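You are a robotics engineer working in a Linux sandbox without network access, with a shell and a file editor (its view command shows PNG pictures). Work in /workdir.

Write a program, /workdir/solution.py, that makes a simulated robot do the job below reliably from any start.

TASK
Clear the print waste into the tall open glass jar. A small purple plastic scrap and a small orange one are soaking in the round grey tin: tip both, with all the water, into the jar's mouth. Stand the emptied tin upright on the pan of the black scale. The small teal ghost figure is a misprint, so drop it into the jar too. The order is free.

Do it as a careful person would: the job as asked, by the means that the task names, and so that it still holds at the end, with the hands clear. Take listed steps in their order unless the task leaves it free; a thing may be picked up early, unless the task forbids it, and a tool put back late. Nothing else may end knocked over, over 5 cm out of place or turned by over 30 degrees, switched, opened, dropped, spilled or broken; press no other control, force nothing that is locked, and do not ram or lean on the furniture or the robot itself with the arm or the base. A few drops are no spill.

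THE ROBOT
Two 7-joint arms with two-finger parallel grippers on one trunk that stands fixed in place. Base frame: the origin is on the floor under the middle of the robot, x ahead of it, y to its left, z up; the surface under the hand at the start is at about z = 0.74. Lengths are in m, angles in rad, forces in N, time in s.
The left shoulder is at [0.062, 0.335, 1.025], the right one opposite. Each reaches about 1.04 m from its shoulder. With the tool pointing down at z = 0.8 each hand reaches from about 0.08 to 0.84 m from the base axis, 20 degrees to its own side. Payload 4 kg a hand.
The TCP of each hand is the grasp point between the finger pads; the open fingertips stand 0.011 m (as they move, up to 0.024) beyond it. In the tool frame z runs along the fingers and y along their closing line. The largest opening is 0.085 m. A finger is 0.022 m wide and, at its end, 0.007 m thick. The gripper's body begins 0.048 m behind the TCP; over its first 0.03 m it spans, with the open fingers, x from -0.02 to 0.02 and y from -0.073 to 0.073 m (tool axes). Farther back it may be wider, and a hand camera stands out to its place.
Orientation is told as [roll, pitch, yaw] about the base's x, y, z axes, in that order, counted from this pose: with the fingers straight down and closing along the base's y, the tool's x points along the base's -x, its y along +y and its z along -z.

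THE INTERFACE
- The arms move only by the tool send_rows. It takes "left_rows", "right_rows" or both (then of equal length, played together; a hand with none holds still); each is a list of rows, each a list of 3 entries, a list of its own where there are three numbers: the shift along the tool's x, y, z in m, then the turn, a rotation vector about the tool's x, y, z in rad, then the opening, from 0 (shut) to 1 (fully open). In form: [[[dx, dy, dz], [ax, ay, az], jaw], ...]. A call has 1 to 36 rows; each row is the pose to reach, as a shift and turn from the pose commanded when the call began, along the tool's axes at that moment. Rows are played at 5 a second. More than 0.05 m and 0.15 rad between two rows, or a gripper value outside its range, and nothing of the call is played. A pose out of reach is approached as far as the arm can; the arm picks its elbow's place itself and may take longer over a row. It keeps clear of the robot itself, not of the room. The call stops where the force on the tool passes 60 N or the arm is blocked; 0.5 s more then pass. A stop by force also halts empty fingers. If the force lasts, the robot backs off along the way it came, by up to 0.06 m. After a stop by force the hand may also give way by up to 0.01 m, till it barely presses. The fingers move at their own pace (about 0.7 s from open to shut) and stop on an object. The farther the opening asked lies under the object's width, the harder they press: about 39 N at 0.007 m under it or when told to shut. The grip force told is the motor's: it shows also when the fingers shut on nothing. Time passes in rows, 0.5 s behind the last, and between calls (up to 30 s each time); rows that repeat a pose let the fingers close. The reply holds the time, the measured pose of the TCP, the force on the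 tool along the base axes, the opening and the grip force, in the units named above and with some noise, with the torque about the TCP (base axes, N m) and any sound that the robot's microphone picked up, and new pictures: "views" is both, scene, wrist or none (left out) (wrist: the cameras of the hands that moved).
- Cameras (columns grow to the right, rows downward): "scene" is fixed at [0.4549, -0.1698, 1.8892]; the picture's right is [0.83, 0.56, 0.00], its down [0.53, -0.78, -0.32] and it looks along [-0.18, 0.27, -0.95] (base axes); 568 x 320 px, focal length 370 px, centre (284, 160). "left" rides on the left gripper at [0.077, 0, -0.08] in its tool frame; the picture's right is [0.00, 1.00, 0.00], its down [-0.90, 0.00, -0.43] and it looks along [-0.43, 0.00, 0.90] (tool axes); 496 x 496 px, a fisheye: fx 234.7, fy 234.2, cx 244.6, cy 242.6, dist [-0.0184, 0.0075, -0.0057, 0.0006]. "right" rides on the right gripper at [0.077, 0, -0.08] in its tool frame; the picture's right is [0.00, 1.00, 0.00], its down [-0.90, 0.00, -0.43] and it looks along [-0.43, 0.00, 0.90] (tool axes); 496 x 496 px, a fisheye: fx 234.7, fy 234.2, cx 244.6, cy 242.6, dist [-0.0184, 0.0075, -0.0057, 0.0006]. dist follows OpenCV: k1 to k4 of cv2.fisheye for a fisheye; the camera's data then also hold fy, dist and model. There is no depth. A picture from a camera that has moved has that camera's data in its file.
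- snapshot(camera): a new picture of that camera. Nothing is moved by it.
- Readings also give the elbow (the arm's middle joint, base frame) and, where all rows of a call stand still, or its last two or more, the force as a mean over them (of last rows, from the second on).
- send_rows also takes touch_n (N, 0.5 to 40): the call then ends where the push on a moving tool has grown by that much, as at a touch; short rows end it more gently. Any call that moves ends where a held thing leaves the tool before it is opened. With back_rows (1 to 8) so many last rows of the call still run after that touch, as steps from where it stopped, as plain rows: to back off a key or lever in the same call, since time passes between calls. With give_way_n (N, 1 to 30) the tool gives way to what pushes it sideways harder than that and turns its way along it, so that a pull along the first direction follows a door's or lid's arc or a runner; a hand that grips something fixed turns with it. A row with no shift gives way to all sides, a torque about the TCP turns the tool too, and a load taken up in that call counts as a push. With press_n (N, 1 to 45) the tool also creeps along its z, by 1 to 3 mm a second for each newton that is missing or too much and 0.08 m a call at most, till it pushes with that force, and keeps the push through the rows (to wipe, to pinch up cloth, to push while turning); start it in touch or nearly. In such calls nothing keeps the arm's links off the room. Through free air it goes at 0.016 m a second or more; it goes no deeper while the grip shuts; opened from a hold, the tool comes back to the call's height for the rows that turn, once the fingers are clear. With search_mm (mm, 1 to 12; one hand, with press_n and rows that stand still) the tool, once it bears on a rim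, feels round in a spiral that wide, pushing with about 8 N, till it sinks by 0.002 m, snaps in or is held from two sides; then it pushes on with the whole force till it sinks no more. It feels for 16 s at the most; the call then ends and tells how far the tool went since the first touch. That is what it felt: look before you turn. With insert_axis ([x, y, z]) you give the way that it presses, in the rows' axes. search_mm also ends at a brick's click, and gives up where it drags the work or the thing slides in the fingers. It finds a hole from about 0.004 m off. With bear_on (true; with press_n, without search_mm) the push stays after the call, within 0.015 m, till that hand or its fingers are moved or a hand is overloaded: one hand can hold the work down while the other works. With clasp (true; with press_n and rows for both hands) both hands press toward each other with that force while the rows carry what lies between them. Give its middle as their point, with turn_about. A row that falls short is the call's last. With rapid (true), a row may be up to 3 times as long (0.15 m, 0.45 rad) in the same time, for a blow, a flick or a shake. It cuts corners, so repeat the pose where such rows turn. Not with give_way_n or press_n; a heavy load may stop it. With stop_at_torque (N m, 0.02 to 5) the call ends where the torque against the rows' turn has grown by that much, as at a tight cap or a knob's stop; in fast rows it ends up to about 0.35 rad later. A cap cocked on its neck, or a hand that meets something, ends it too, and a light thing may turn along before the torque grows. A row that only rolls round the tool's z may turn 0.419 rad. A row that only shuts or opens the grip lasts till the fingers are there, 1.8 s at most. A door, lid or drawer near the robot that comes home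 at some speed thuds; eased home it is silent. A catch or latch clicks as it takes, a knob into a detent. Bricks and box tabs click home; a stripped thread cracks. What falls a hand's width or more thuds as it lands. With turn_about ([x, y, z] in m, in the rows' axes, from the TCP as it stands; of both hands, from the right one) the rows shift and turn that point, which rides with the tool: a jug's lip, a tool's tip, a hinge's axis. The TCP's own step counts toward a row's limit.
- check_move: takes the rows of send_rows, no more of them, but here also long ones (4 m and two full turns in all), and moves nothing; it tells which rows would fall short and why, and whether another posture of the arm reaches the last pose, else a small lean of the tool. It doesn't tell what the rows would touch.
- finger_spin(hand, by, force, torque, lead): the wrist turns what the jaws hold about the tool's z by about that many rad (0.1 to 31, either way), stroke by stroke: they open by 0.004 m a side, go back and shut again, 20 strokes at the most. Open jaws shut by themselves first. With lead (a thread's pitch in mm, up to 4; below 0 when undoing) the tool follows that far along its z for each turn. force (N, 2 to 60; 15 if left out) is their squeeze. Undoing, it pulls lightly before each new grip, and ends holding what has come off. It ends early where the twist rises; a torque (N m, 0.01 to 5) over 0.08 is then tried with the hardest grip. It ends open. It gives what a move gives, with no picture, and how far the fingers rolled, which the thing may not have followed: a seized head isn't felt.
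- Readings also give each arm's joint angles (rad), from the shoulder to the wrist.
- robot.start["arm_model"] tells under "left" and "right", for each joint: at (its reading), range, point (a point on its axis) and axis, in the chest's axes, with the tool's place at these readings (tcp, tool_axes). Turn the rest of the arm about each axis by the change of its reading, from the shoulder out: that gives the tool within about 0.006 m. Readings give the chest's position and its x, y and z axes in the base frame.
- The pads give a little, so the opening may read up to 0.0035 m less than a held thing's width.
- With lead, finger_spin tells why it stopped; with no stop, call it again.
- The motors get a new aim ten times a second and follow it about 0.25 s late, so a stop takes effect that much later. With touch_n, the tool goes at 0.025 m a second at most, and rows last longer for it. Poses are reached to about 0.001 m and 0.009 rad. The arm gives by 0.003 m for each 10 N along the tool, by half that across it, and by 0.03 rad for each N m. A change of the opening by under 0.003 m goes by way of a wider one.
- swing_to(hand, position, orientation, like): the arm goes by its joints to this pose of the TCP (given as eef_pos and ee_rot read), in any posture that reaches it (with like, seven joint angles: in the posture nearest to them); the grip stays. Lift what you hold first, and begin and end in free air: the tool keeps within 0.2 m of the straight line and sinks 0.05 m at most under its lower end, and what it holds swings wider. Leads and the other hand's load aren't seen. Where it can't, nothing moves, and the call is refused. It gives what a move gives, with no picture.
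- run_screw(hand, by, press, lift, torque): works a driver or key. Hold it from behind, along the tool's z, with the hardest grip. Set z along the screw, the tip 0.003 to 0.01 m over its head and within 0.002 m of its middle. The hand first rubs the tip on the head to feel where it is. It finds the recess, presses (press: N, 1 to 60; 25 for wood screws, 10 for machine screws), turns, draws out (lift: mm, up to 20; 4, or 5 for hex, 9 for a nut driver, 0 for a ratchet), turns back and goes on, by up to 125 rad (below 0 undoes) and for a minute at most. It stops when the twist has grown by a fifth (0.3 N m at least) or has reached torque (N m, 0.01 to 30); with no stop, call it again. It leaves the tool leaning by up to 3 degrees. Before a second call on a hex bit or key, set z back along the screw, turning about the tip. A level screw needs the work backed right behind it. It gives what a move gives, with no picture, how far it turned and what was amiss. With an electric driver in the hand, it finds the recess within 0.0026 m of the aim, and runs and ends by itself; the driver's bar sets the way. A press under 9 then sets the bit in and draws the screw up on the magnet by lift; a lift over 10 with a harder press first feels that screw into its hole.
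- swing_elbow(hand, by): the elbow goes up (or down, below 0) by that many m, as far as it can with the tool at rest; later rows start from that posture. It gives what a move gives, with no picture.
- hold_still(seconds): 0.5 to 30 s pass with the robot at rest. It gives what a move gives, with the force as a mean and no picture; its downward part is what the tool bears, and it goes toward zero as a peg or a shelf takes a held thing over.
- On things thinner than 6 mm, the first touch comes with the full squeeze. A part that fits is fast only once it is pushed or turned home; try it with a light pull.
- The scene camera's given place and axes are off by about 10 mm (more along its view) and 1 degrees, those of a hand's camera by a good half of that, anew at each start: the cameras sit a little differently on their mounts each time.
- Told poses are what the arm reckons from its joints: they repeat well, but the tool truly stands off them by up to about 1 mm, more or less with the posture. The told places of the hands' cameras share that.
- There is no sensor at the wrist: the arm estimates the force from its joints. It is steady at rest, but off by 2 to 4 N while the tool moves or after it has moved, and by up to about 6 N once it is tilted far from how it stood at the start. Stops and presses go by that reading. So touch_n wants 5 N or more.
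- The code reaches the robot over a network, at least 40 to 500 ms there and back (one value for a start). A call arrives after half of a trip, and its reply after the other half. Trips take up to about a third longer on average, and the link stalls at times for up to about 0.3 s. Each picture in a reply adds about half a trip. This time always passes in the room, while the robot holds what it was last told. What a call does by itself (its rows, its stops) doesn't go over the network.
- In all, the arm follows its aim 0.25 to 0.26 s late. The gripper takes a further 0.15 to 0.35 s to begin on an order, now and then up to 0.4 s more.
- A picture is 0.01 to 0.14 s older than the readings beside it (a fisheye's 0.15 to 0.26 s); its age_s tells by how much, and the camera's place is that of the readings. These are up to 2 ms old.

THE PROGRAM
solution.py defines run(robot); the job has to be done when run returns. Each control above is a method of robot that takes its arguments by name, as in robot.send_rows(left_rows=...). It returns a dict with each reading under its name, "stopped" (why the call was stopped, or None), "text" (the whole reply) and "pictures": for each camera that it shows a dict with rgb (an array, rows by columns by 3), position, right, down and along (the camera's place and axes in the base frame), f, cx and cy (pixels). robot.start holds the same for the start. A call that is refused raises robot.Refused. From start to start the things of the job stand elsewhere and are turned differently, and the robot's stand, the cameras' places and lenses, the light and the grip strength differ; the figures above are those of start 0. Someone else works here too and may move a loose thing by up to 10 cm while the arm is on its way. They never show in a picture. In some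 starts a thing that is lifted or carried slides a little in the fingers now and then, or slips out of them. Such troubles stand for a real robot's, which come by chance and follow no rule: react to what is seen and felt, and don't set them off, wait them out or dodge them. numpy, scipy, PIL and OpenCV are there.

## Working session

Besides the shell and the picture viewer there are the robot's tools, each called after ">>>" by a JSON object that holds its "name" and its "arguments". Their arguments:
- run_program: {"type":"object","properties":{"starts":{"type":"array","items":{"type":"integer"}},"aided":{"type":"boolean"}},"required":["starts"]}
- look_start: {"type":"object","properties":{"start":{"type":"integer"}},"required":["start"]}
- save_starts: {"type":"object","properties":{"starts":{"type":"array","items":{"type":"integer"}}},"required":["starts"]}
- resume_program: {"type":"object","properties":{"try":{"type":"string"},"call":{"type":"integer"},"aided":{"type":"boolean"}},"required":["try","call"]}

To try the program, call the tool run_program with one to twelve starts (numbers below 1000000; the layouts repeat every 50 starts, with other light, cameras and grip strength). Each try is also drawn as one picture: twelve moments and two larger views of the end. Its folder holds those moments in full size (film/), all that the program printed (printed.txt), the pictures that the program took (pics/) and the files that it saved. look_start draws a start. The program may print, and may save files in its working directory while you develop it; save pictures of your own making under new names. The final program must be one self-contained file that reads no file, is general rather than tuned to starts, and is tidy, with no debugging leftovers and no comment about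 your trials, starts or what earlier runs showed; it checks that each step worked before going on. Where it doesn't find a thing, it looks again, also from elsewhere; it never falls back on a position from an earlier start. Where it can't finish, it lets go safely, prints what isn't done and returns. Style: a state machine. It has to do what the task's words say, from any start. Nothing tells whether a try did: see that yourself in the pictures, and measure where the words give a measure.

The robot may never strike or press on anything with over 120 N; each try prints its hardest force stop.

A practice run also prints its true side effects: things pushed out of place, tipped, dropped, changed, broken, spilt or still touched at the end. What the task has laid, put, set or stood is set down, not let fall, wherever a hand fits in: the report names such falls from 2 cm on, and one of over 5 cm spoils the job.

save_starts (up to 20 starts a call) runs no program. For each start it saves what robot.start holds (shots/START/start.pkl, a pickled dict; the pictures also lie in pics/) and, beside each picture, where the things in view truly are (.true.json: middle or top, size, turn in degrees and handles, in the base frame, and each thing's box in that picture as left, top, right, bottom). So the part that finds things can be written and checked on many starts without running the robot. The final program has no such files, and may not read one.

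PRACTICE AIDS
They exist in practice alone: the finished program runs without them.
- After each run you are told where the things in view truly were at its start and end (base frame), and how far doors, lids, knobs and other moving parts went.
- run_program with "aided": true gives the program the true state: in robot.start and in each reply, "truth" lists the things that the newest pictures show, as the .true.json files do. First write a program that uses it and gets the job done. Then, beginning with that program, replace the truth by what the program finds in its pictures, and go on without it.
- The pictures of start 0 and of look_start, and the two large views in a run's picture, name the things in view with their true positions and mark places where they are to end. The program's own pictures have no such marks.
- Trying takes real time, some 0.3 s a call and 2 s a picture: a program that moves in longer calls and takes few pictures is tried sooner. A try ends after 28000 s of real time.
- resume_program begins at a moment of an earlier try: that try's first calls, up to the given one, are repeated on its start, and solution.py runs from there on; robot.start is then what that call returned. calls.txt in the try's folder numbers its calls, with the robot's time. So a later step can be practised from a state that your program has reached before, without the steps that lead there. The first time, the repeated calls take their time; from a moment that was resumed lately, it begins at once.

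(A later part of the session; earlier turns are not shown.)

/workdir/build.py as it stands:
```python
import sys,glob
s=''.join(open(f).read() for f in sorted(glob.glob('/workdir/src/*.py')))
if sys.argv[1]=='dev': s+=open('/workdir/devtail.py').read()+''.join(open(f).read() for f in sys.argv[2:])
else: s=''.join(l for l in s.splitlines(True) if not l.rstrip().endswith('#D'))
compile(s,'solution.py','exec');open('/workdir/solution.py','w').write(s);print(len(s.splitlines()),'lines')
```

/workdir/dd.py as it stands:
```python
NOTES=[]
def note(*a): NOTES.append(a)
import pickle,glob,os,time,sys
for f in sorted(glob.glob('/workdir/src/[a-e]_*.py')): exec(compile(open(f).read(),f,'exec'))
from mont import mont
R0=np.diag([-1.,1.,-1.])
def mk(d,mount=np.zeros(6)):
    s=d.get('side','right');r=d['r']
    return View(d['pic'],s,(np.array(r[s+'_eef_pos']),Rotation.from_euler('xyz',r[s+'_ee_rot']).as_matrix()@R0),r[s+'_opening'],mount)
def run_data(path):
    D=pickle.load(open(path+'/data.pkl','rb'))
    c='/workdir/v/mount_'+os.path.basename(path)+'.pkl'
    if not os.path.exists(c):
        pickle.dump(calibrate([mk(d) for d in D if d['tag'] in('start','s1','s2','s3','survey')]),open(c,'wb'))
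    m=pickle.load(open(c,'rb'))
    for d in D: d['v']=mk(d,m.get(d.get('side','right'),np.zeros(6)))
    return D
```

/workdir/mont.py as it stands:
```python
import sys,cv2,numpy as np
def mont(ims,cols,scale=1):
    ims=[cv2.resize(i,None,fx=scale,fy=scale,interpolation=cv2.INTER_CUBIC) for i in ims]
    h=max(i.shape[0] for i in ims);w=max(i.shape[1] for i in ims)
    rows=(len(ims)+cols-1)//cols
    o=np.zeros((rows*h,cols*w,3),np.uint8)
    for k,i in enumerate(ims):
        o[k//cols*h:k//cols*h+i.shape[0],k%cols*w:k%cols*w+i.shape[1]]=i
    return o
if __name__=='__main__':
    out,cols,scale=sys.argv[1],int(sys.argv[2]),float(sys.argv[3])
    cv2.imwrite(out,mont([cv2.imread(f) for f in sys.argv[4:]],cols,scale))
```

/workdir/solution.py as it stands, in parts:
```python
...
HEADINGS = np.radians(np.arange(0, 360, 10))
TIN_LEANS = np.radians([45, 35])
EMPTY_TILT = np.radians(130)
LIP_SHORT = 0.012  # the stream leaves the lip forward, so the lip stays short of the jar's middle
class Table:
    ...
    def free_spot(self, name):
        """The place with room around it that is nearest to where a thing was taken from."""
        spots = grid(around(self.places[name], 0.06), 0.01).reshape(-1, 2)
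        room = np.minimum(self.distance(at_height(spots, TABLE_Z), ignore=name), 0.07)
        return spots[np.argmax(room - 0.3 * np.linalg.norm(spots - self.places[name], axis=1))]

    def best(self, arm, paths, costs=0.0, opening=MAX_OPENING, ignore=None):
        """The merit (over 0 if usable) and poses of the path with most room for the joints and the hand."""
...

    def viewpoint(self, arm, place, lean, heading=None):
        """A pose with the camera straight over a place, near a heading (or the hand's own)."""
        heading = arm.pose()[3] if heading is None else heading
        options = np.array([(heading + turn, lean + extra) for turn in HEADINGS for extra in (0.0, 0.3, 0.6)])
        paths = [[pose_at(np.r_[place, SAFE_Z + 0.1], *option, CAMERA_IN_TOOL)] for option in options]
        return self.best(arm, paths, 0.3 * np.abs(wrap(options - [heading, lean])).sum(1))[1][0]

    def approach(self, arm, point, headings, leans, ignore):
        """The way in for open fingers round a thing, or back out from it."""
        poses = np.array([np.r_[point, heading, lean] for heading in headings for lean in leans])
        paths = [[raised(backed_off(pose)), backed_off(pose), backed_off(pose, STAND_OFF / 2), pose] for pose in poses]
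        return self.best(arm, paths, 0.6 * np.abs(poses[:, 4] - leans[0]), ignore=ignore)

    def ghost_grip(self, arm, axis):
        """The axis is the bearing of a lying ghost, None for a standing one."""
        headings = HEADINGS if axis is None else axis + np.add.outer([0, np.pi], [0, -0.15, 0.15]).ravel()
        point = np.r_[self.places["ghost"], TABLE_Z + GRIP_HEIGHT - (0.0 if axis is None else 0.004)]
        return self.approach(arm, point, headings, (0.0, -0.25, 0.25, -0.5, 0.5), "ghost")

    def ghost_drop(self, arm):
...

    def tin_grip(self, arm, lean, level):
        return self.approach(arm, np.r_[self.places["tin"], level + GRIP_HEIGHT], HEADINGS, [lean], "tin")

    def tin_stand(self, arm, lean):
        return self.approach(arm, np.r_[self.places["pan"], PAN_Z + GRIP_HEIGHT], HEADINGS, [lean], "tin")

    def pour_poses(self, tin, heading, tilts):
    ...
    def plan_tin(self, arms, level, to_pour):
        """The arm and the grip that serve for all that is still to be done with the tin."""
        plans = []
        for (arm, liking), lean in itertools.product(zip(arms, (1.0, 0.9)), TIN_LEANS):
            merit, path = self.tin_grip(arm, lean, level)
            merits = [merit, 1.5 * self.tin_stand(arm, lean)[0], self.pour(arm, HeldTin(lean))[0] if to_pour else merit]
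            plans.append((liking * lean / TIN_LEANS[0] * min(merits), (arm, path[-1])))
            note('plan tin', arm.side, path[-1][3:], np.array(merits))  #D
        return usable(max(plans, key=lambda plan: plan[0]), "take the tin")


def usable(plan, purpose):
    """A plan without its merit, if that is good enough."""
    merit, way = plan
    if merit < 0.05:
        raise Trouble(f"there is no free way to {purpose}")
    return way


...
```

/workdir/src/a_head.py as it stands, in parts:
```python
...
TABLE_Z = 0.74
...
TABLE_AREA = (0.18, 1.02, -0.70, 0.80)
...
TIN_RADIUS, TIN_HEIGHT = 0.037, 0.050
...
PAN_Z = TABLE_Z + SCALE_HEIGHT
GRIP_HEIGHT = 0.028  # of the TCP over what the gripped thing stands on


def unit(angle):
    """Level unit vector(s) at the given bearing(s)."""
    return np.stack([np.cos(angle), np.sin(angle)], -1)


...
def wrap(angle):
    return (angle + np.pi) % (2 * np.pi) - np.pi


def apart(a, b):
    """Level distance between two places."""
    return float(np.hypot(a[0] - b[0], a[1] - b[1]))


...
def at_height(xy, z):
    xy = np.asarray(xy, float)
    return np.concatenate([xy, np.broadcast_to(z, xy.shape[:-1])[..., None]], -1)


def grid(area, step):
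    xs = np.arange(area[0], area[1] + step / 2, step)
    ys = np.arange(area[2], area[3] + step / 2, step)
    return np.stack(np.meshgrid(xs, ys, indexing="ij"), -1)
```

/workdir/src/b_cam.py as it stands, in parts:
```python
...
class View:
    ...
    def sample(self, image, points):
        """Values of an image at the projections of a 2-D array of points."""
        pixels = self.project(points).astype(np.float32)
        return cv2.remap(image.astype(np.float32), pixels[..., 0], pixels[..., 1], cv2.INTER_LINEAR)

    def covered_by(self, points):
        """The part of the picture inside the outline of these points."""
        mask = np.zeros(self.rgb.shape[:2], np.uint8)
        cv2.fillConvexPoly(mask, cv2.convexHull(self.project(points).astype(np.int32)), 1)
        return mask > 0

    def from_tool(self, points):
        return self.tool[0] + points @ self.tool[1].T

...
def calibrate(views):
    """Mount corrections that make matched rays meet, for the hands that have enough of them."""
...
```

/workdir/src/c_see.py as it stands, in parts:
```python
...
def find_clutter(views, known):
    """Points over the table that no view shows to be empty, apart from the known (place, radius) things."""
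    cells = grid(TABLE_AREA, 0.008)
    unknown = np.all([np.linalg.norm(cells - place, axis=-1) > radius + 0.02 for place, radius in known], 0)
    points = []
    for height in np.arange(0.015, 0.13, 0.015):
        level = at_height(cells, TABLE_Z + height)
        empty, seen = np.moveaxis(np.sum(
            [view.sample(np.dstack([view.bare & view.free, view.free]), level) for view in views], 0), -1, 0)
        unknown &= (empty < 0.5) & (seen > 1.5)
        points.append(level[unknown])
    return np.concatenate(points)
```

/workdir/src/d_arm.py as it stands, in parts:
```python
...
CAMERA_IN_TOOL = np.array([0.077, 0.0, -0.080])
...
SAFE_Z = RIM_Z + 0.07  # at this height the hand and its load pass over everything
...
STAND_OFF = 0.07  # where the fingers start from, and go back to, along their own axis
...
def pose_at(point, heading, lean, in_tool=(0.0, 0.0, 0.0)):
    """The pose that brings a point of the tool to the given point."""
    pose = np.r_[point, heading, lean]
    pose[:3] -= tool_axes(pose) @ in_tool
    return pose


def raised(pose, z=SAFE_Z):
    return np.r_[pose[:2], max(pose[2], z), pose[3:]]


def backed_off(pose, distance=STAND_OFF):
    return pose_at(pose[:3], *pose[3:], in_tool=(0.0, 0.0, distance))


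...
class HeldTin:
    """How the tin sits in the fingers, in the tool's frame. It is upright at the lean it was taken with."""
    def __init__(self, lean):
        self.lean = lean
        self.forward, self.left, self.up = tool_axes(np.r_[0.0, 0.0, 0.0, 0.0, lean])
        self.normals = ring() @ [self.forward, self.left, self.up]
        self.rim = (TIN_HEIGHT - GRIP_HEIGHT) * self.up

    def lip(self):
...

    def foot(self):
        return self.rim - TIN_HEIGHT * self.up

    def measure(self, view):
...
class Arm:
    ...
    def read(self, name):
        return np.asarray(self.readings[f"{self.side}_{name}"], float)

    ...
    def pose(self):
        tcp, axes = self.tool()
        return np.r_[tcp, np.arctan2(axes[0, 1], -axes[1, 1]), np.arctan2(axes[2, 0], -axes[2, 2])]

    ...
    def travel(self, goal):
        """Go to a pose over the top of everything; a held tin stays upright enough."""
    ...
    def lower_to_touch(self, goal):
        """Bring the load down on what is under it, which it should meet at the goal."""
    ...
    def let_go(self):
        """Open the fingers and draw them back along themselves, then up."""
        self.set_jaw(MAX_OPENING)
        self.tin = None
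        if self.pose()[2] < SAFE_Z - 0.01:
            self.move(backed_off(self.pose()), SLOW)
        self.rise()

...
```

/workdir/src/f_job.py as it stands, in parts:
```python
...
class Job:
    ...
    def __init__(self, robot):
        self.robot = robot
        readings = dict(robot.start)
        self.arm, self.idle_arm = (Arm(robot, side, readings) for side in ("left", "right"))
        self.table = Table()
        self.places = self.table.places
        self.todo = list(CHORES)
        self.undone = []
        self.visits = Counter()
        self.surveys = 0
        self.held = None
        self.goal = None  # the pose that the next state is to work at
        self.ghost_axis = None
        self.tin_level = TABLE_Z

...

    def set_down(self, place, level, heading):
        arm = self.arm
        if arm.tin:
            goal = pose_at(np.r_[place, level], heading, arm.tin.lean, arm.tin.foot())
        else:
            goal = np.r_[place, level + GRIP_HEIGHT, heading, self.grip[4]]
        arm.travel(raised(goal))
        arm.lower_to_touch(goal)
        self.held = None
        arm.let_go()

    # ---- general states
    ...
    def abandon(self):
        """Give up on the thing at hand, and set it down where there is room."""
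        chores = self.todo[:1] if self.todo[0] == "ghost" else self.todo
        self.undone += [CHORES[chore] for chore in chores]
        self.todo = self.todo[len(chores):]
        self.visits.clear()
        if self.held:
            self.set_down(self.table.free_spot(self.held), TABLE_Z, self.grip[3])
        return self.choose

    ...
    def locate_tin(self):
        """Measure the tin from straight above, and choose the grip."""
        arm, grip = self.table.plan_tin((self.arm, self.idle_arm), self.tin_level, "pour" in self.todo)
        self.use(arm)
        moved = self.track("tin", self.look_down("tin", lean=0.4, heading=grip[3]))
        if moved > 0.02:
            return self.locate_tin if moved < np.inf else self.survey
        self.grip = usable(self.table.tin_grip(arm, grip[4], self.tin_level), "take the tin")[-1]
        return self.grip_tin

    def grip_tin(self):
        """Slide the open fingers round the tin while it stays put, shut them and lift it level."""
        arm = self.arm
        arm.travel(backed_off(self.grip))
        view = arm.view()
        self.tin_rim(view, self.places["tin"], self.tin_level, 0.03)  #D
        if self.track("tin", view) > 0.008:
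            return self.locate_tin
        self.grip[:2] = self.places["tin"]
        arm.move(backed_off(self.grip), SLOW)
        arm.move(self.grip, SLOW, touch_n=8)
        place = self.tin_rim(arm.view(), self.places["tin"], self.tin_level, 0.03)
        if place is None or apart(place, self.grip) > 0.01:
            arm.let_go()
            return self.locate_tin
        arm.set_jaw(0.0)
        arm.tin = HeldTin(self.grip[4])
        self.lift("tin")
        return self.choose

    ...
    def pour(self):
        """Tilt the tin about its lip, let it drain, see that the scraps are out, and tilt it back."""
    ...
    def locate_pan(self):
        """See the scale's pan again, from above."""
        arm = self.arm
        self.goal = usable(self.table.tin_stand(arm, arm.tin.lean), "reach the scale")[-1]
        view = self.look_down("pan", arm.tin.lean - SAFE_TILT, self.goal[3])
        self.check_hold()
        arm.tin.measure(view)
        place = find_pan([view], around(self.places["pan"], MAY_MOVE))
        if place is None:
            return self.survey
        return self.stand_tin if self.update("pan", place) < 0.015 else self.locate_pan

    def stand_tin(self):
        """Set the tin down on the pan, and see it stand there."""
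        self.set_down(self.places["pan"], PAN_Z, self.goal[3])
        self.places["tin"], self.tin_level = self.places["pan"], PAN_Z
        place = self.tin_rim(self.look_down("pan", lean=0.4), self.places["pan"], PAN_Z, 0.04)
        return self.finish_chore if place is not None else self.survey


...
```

```bash
cd /workdir && cat >> dd.py <<'E'
def load(path):
    D=pickle.load(open(path+'/data.pkl','rb'))
    m={}
    for d in D:
        if d['mount'].any(): m[d['side']]=d['mount']
    c='/workdir/v/mount_'+os.path.basename(path)+'.pkl'
    if len(m)<2:
        if not os.path.exists(c): pickle.dump(calibrate([mk(d) for d in D[:8]]),open(c,'wb'))
        m=pickle.load(open(c,'rb'))
    for d in D:
        v=d['v']=mk(d,m[d['side']])
        if d['tin']:
            t=d['held']=HeldTin(d['tin'][0]);t.rim=d['tin'][1]
            v.free&=~v.covered_by(v.from_tool(t.rim+1.1*TIN_RADIUS*t.normals))
    return D
def keep(*a): pass
def edge(im,m,c): im[m^ndimage.binary_erosion(m)]=c
E
cat > t9.py <<'E'
from dd import *
ims=[]
for p in('runs/007_start0','runs/007_start8'):
    D=load(p);v=D[21]['v'];im=v.rgb[...,::-1].copy();edge(im,v.black,(0,0,255));edge(im,v.free,(0,255,255));ims.append(im)
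    V=[d['v'] for d in D[:8]];T=D[7]['truth']
    P=find_clutter(V,[(np.array(T[k].get('centre',T[k].get('top'))[:2]),r) for k,r in(('jar',.05),('tin',.037),('ghost',.02),('pan',.085))])
    cells=grid(TABLE_AREA,0.003);c3=at_height(cells,TABLE_Z)
    S=np.array([np.where(x.sample(x.free,c3)[...,None]>0.9,x.sample(x.rgb,c3),np.nan) for x in V]);pl=np.nan_to_num(np.nanmedian(S,0)).astype(np.uint8)[...,::-1]
    H=np.zeros(grid(TABLE_AREA,0.008).shape[:2]);i=np.rint((P[:,:2]-cells[0,0])/0.008).astype(int);np.maximum.at(H,(i[:,0],i[:,1]),P[:,2]-TABLE_Z)
    ims+=[pl[::-1,::-1],cv2.resize(cv2.applyColorMap((H/0.12*255).astype(np.uint8),cv2.COLORMAP_JET),pl.shape[1::-1],interpolation=0)[::-1,::-1]]
cv2.imwrite('v/a.png',mont(ims,3))
E
python3 t9.py 2>/dev/null
```

```text
(no output)
```

View /workdir/v/a.png

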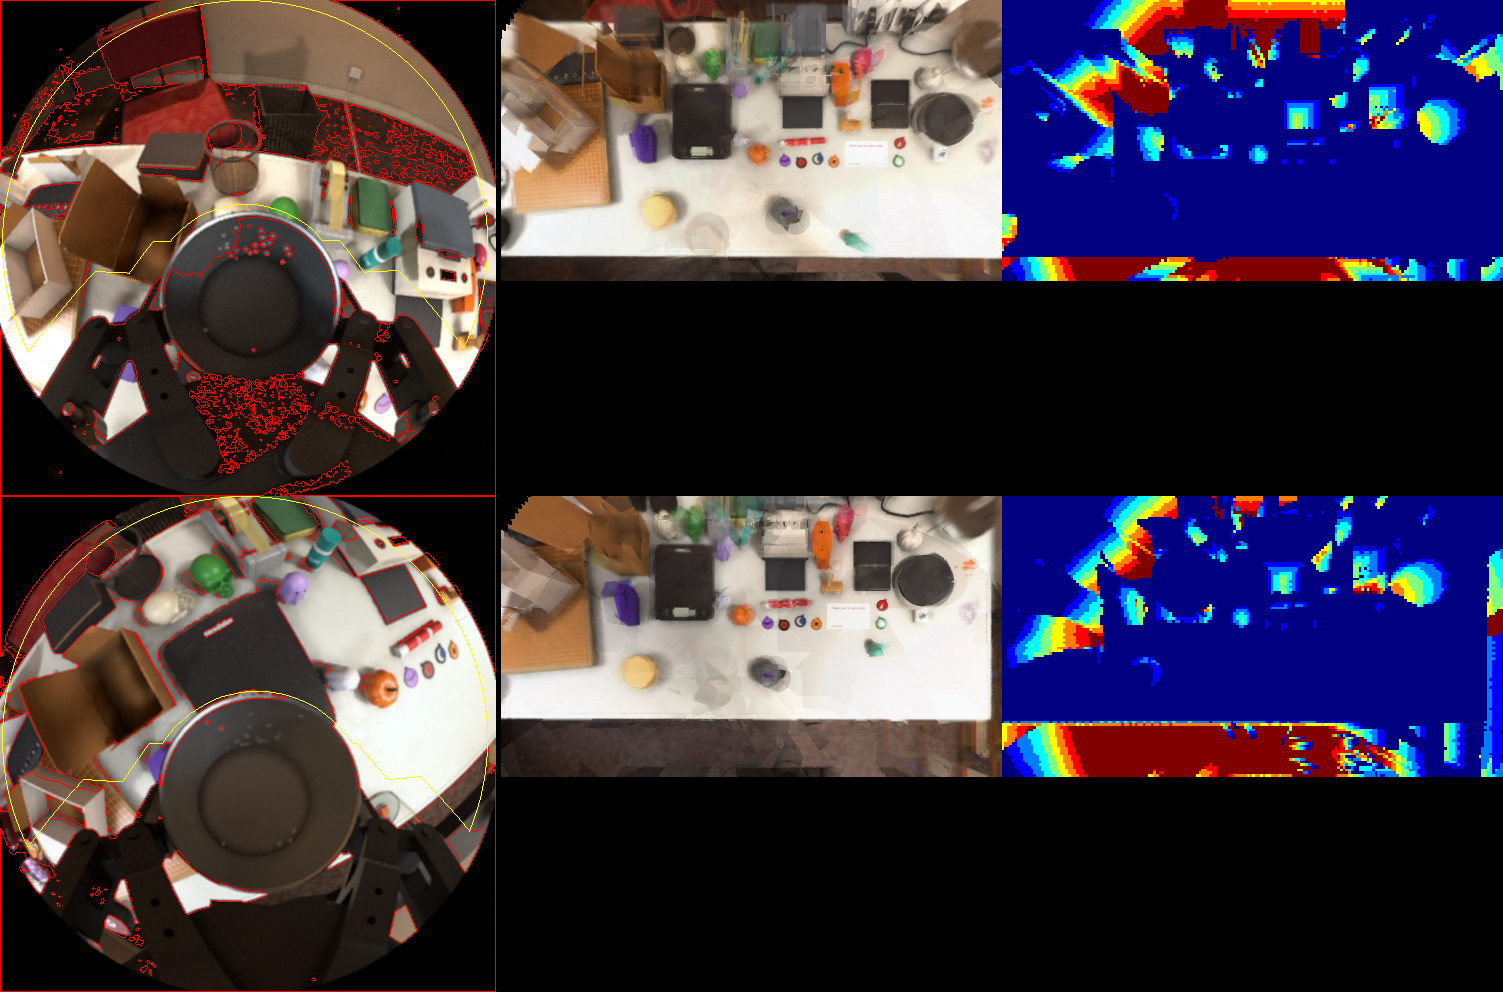

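```bash
cd /workdir && cat > t9.py <<'E'
from dd import *
ims=[]
for p in('runs/007_start0','runs/007_start8'):
    D=load(p)
    for i in (17,18,19,20,21,len(D)-2):
        ims.append(np.clip(255*(D[i]['v'].rgb[180:420,128:368,::-1]/255)**0.6,0,255).astype(np.uint8))
    print(D[17]['truth']['tin'],D[21]['truth']['tin'],D[21]['truth']['jar'])
cv2.imwrite('v/a.png',mont(ims,6,1.1))
E
python3 t9.py 2>/dev/null; ls runs/007_start8; grep -E 'tin@' runs/007_start0/log.txt | sed -E 's/^ *([0-9]+s).* (o0\.[0-9]+ g[0-9]+).*tin@(.*)/\1 \2 \3/' | awk 'NR%6==0' | tr '\n' '|'
```

```text
{'name': 'scrap tin', 'centre': [0.26, 0.227, 0.972], 'size': [0.076, 0.074, 0.05], 'yaw': 74.0, 'tilt': 35, 'foot_top_z': [0.921, 1.023]} {'name': 'scrap tin', 'centre': [0.67, 0.198, 0.96], 'size': [0.076, 0.074, 0.05], 'yaw': 139.0, 'tilt': 1, 'foot_top_z': [0.934, 0.986]} {'name': 'glass storage jar', 'centre': [0.298, 0.183, 0.822], 'size': [0.1, 0.1, 0.164], 'yaw': 89.0, 'tilt': 0, 'foot_top_z': [0.74, 0.904]}
{'name': 'scrap tin', 'centre': [0.433, 0.099, 0.97], 'size': [0.076, 0.074, 0.05], 'yaw': -44.0, 'tilt': 35, 'foot_top_z': [0.919, 1.021]} {'name': 'scrap tin', 'centre': [0.717, 0.278, 0.974], 'size': [0.076, 0.074, 0.05], 'yaw': -159.0, 'tilt': 35, 'foot_top_z': [0.923, 1.025]} {'name': 'glass storage jar', 'centre': [0.435, 0.154, 0.822], 'size': [0.1, 0.1, 0.164], 'yaw': -119.0, 'tilt': 0, 'foot_top_z': [0.74, 0.904]}
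calls.txt
data.pkl
film
film.png
log.txt
pics
printed.txt
solution.py
124s o0.0734 g38 [-3  0  2] t35|150s o0.0734 g37 [-3 -1  2] t1|200s o0.0734 g38 [-3  0  1] t28|253s o0.0734 g37 [-3  0  2] t11|288s o0.0734 g37 [-3  0  2] t7|338s o0.0734 g38 [-2  0  2] t1|393s o0.0734 g38 [-3  0  2] t28|449s o0.0734 g37 [-3  0  3] t11|484s o0.0734 g38 [-2  0  2] t7|536s o0.0734 g37 [-3 -1  2] t1|580s o0.0734 g38 [-3  0  2] t28|636s o0.0734 g38 [-3  1  2] t11|669s o0.0734 g38 [-3  0  2] t7|727s o0.0734 g37 [-3  0  2] t0|
```

View /workdir/v/a.png

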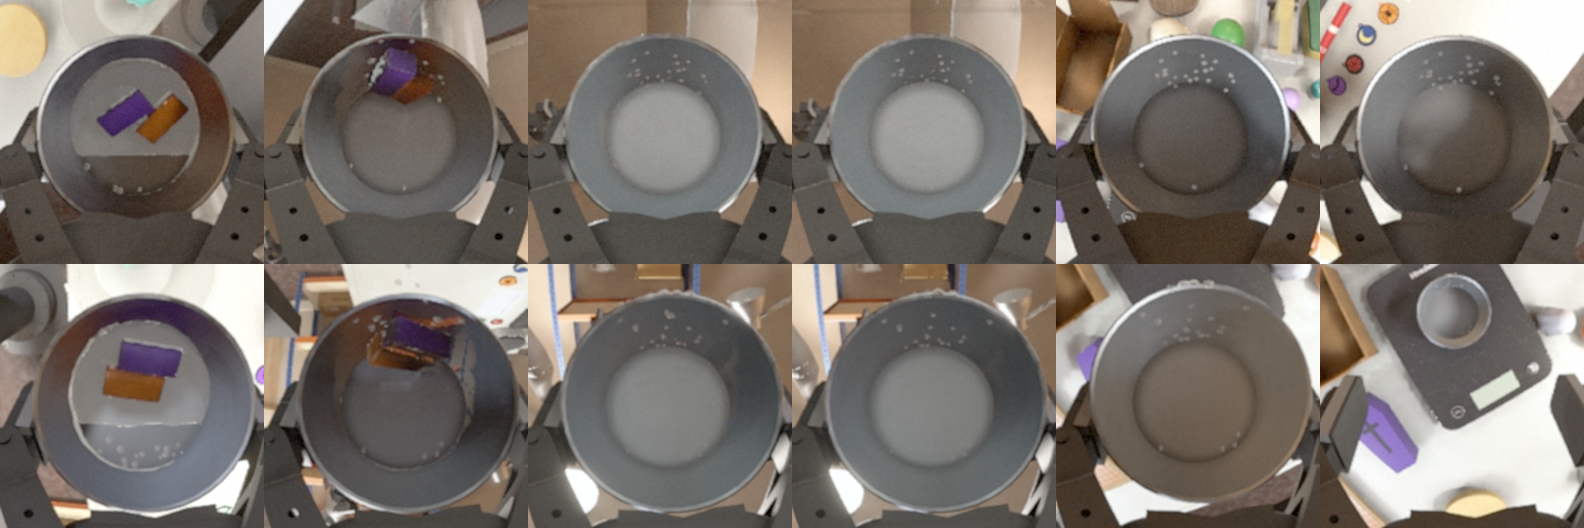

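```bash
cd /workdir && python3 - <<'E'
p='src/e_plan.py';s=open(p).read()
a=s.index('    def viewpoint');b=s.index('    def approach')
s=s[:a]+'''    def viewpoint(self, arm, place, lean, heading=None):
        """A pose near this lean and heading with the camera over a place, or behind it if the hand would hide it."""
        heading = arm.pose()[3] if heading is None else heading
        options = np.array([(heading + turn, lean + extra) for turn in HEADINGS for extra in (0.0, 0.2, 0.4)])
        slants = np.maximum(options[:, 1] + (0.3 if arm.tin else -0.45), 0.0)
        cameras = at_height(place - (VIEW_Z - TABLE_Z) * np.tan(slants)[:, None] * unit(options[:, 0]), VIEW_Z)
        paths = [[raised(pose_at(camera, *option, CAMERA_IN_TOOL))] for camera, option in zip(cameras, options)]
        return self.best(arm, paths, np.abs(wrap(options - [heading, lean])) @ [0.3, 1.0])[1][0]

'''+s[b:]
s=s.replace('''EMPTY_TILT =''','''VIEW_Z = SAFE_Z + 0.1
EMPTY_TILT =''')
s=s.replace('''    def approach(self, arm, point, headings, leans, ignore):
        """The way in for open fingers round a thing, or back out from it."""
        poses = np.array([np.r_[point, heading, lean] for heading in headings for lean in leans])
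        paths = [[raised(backed_off(pose)), backed_off(pose), backed_off(pose, STAND_OFF / 2), pose] for pose in poses]
        return self.best(arm, paths, 0.6 * np.abs(poses[:, 4] - leans[0]), ignore=ignore)
''','''    def approach(self, arm, name, poses, costs=0.0):
        """The way in for open fingers round a thing, or back out from it."""
        paths = [[raised(backed_off(pose)), backed_off(pose), backed_off(pose, STAND_OFF / 2), pose] for pose in poses]
        return self.best(arm, paths, costs, ignore=name)
''')
s=s.replace('''        point = np.r_[self.places["ghost"], TABLE_Z + GRIP_HEIGHT - (0.0 if axis is None else 0.004)]
        return self.approach(arm, point, headings, (0.0, -0.25, 0.25, -0.5, 0.5), "ghost")
''','''        poses = np.array([np.r_[self.places["ghost"], GHOST_GRIP_Z, heading, lean]
                          for heading in headings for lean in (0.0, -0.25, 0.25, -0.5, 0.5)])
        return self.approach(arm, "ghost", poses, 0.6 * np.abs(poses[:, 4]))
''')
s=s.replace('''    def tin_grip(self, arm, lean, level):
        return self.approach(arm, np.r_[self.places["tin"], level + GRIP_HEIGHT], HEADINGS, [lean], "tin")

    def tin_stand(self, arm, lean):
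        return self.approach(arm, np.r_[self.places["pan"], PAN_Z + GRIP_HEIGHT], HEADINGS, [lean], "tin")
''','''    def tin_grip(self, arm, tin, place, level):
        """For the tin that stands, or is to stand, at this place on this level."""
        return self.approach(arm, "tin", [tin.standing(place, level, heading) for heading in HEADINGS])
''')
s=s.replace('''            merit, path = self.tin_grip(arm, lean, level)
            merits = [merit, 1.5 * self.tin_stand(arm, lean)[0], self.pour(arm, HeldTin(lean))[0] if to_pour else merit]
''','''            tin = HeldTin(lean)
            merit, path = self.tin_grip(arm, tin, self.places["tin"], level)
            merits = [merit, self.tin_grip(arm, tin, self.places["pan"], PAN_Z)[0]]
            merits += [self.pour(arm, tin)[0]] if to_pour else []
''')
s=s.replace('TIN_LEANS =','GHOST_GRIP_Z = TABLE_Z + 0.027\nTIN_LEANS =')
open(p,'w').write(s)
p='src/a_head.py';s=open(p).read()
s=s.replace('GRIP_HEIGHT = 0.028  # of the TCP over what the gripped thing stands on\n','')
open(p,'w').write(s)
p='src/d_arm.py';s=open(p).read()
s=s.replace('''        self.rim = (TIN_HEIGHT - GRIP_HEIGHT) * self.up
''','''        self.rim = 0.016 * self.up - 0.004 * self.forward  # as deep as the palm allows
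''')
s=s.replace('''    def foot(self):
        return self.rim - TIN_HEIGHT * self.up
''','''    def standing(self, place, level, heading):
        """The hand's pose when the tin stands at this place."""
        return pose_at(np.r_[place, level + TIN_HEIGHT], heading, self.lean, self.rim)
''')
open(p,'w').write(s)
p='src/c_see.py';s=open(p).read()
s=s.replace('''        unknown &= (empty < 0.5) & (seen > 1.5)
''','''        past_near_edge = np.logical_or.accumulate(empty > 0.5 * seen, axis=0)
        unknown &= (empty < 0.5) & (seen > 1.5) & past_near_edge
''')
open(p,'w').write(s)
p='src/f_job.py';s=open(p).read()
s=s.replace('''    def set_down(self, place, level, heading):
        arm = self.arm
        if arm.tin:
            goal = pose_at(np.r_[place, level], heading, arm.tin.lean, arm.tin.foot())
        else:
            goal = np.r_[place, level + GRIP_HEIGHT, heading, self.grip[4]]
        arm.travel(raised(goal))
        arm.lower_to_touch(goal)
        self.held = None
        arm.let_go()
''','''    def set_down(self, pose):
        self.arm.travel(raised(pose))
        self.arm.lower_to_touch(pose)
        self.held = None
        self.arm.let_go()
''')
s=s.replace('''            self.set_down(self.table.free_spot(self.held), TABLE_Z, self.grip[3])
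''','''            spot, tin = self.table.free_spot(self.held), self.arm.tin
            self.set_down(tin.standing(spot, TABLE_Z, self.grip[3]) if tin else np.r_[spot, self.grip[2:]])
''')
s=s.replace('''        self.grip = usable(self.table.tin_grip(arm, grip[4], self.tin_level), "take the tin")[-1]
''','''        plan = self.table.tin_grip(arm, HeldTin(grip[4]), self.places["tin"], self.tin_level)
        self.grip = usable(plan, "take the tin")[-1]
''')
s=s.replace('''        arm = self.arm
        arm.travel(backed_off(self.grip))
        view = arm.view()
''','''        arm, tin = self.arm, HeldTin(self.grip[4])
        arm.travel(backed_off(self.grip))
        view = arm.view()
''')
s=s.replace('''        self.grip[:2] = self.places["tin"]
''','''        self.grip = tin.standing(self.places["tin"], self.tin_level, self.grip[3])
''')
s=s.replace('apart(place, self.grip) > 0.01','apart(place, self.places["tin"]) > 0.01')
s=s.replace("arm.tin = HeldTin(self.grip[4])","arm.tin = tin")
s=s.replace('''usable(self.table.tin_stand(arm, arm.tin.lean), "reach the scale")''','''usable(self.table.tin_grip(arm, arm.tin, self.places["pan"], PAN_Z), "reach the scale")''')
s=s.replace('''self.set_down(self.places["pan"], PAN_Z, self.goal[3])''','''self.set_down(self.arm.tin.standing(self.places["pan"], PAN_Z, self.goal[3]))''')
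s=s.replace('''        self.goal = None  # the pose that the next state is to work at
''','''        self.grip = None  # the pose that the thing at hand is taken with
        self.goal = None  # the pose that it is being brought to
''')
open(p,'w').write(s)
E
python3 build.py dev
cat > ev.py <<'E'
import sys,glob,re,os
for p in sorted(sum([glob.glob('runs/'+a+'*') for a in sys.argv[1:]],[]),key=lambda p:(p[:8],int(p.split('start')[1]))):
    L=open(p+'/log.txt').read().splitlines();o=[];last={};st=''
    for l in L:
        l=re.sub(r'\s+',' ',l).replace('[ ','[').replace(' ]',']')
        if l.startswith('=='):
            st=l[3:]
            if st not in('choose','finish_chore'): o.append('>'+''.join(w[:2] for w in st.split('_')))
        if 'TROUBLE' in l or 'crash' in l: o.append('!!'+l[:100])
        m=re.search(r'MOVED .*',l)
        if m and not(st=='drop_ghost' and 'MOVED ghost' in l and l.count('MOVED')==1): o.append('{'+m.group(0)[6:]+'}')
        m=re.search(r'g(\d+) .*(tin|ghost)@\[(.*?)\] t(\d+)',l)
        if m and int(m.group(1))>6:
            v=[int(x) for x in m.group(3).split()];k=m.group(2)
            if k not in last or max(abs(a-b) for a,b in zip(v,last[k]))>2: o.append(f'{k[0]}@{v}{m.group(1)}N'.replace(' ',''));last[k]=v
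        m=re.match(r'(\w)\w+_evidence \d+ \[.*\] (\S+) next (\S+)',l)
        if m: o.append(f'{m.group(1)}{m.group(2)[2:4]}'+(f'/{m.group(3)[2:4]}' if float(m.group(2))-float(m.group(3))<0.15 else ''))
        m=re.match(r'(held rim|rim|find_pan).* (\S+)$',l)
        if m and (float(m.group(2))<0.62 or m.group(1)=='find_pan'): o.append(m.group(1)[-3:]+m.group(2)[2:4])
        if l.startswith('touch'): o.append('touch'+l.split()[1][:4])
        if l.startswith('find_ghost'): o.append('G'+l.split()[1][1:4])
        if l.startswith('scraps') and st=='inspect_jar': o.append(l[7:])
    print(p[5:],' '.join(o))
E
```

```text
1159 lines
```

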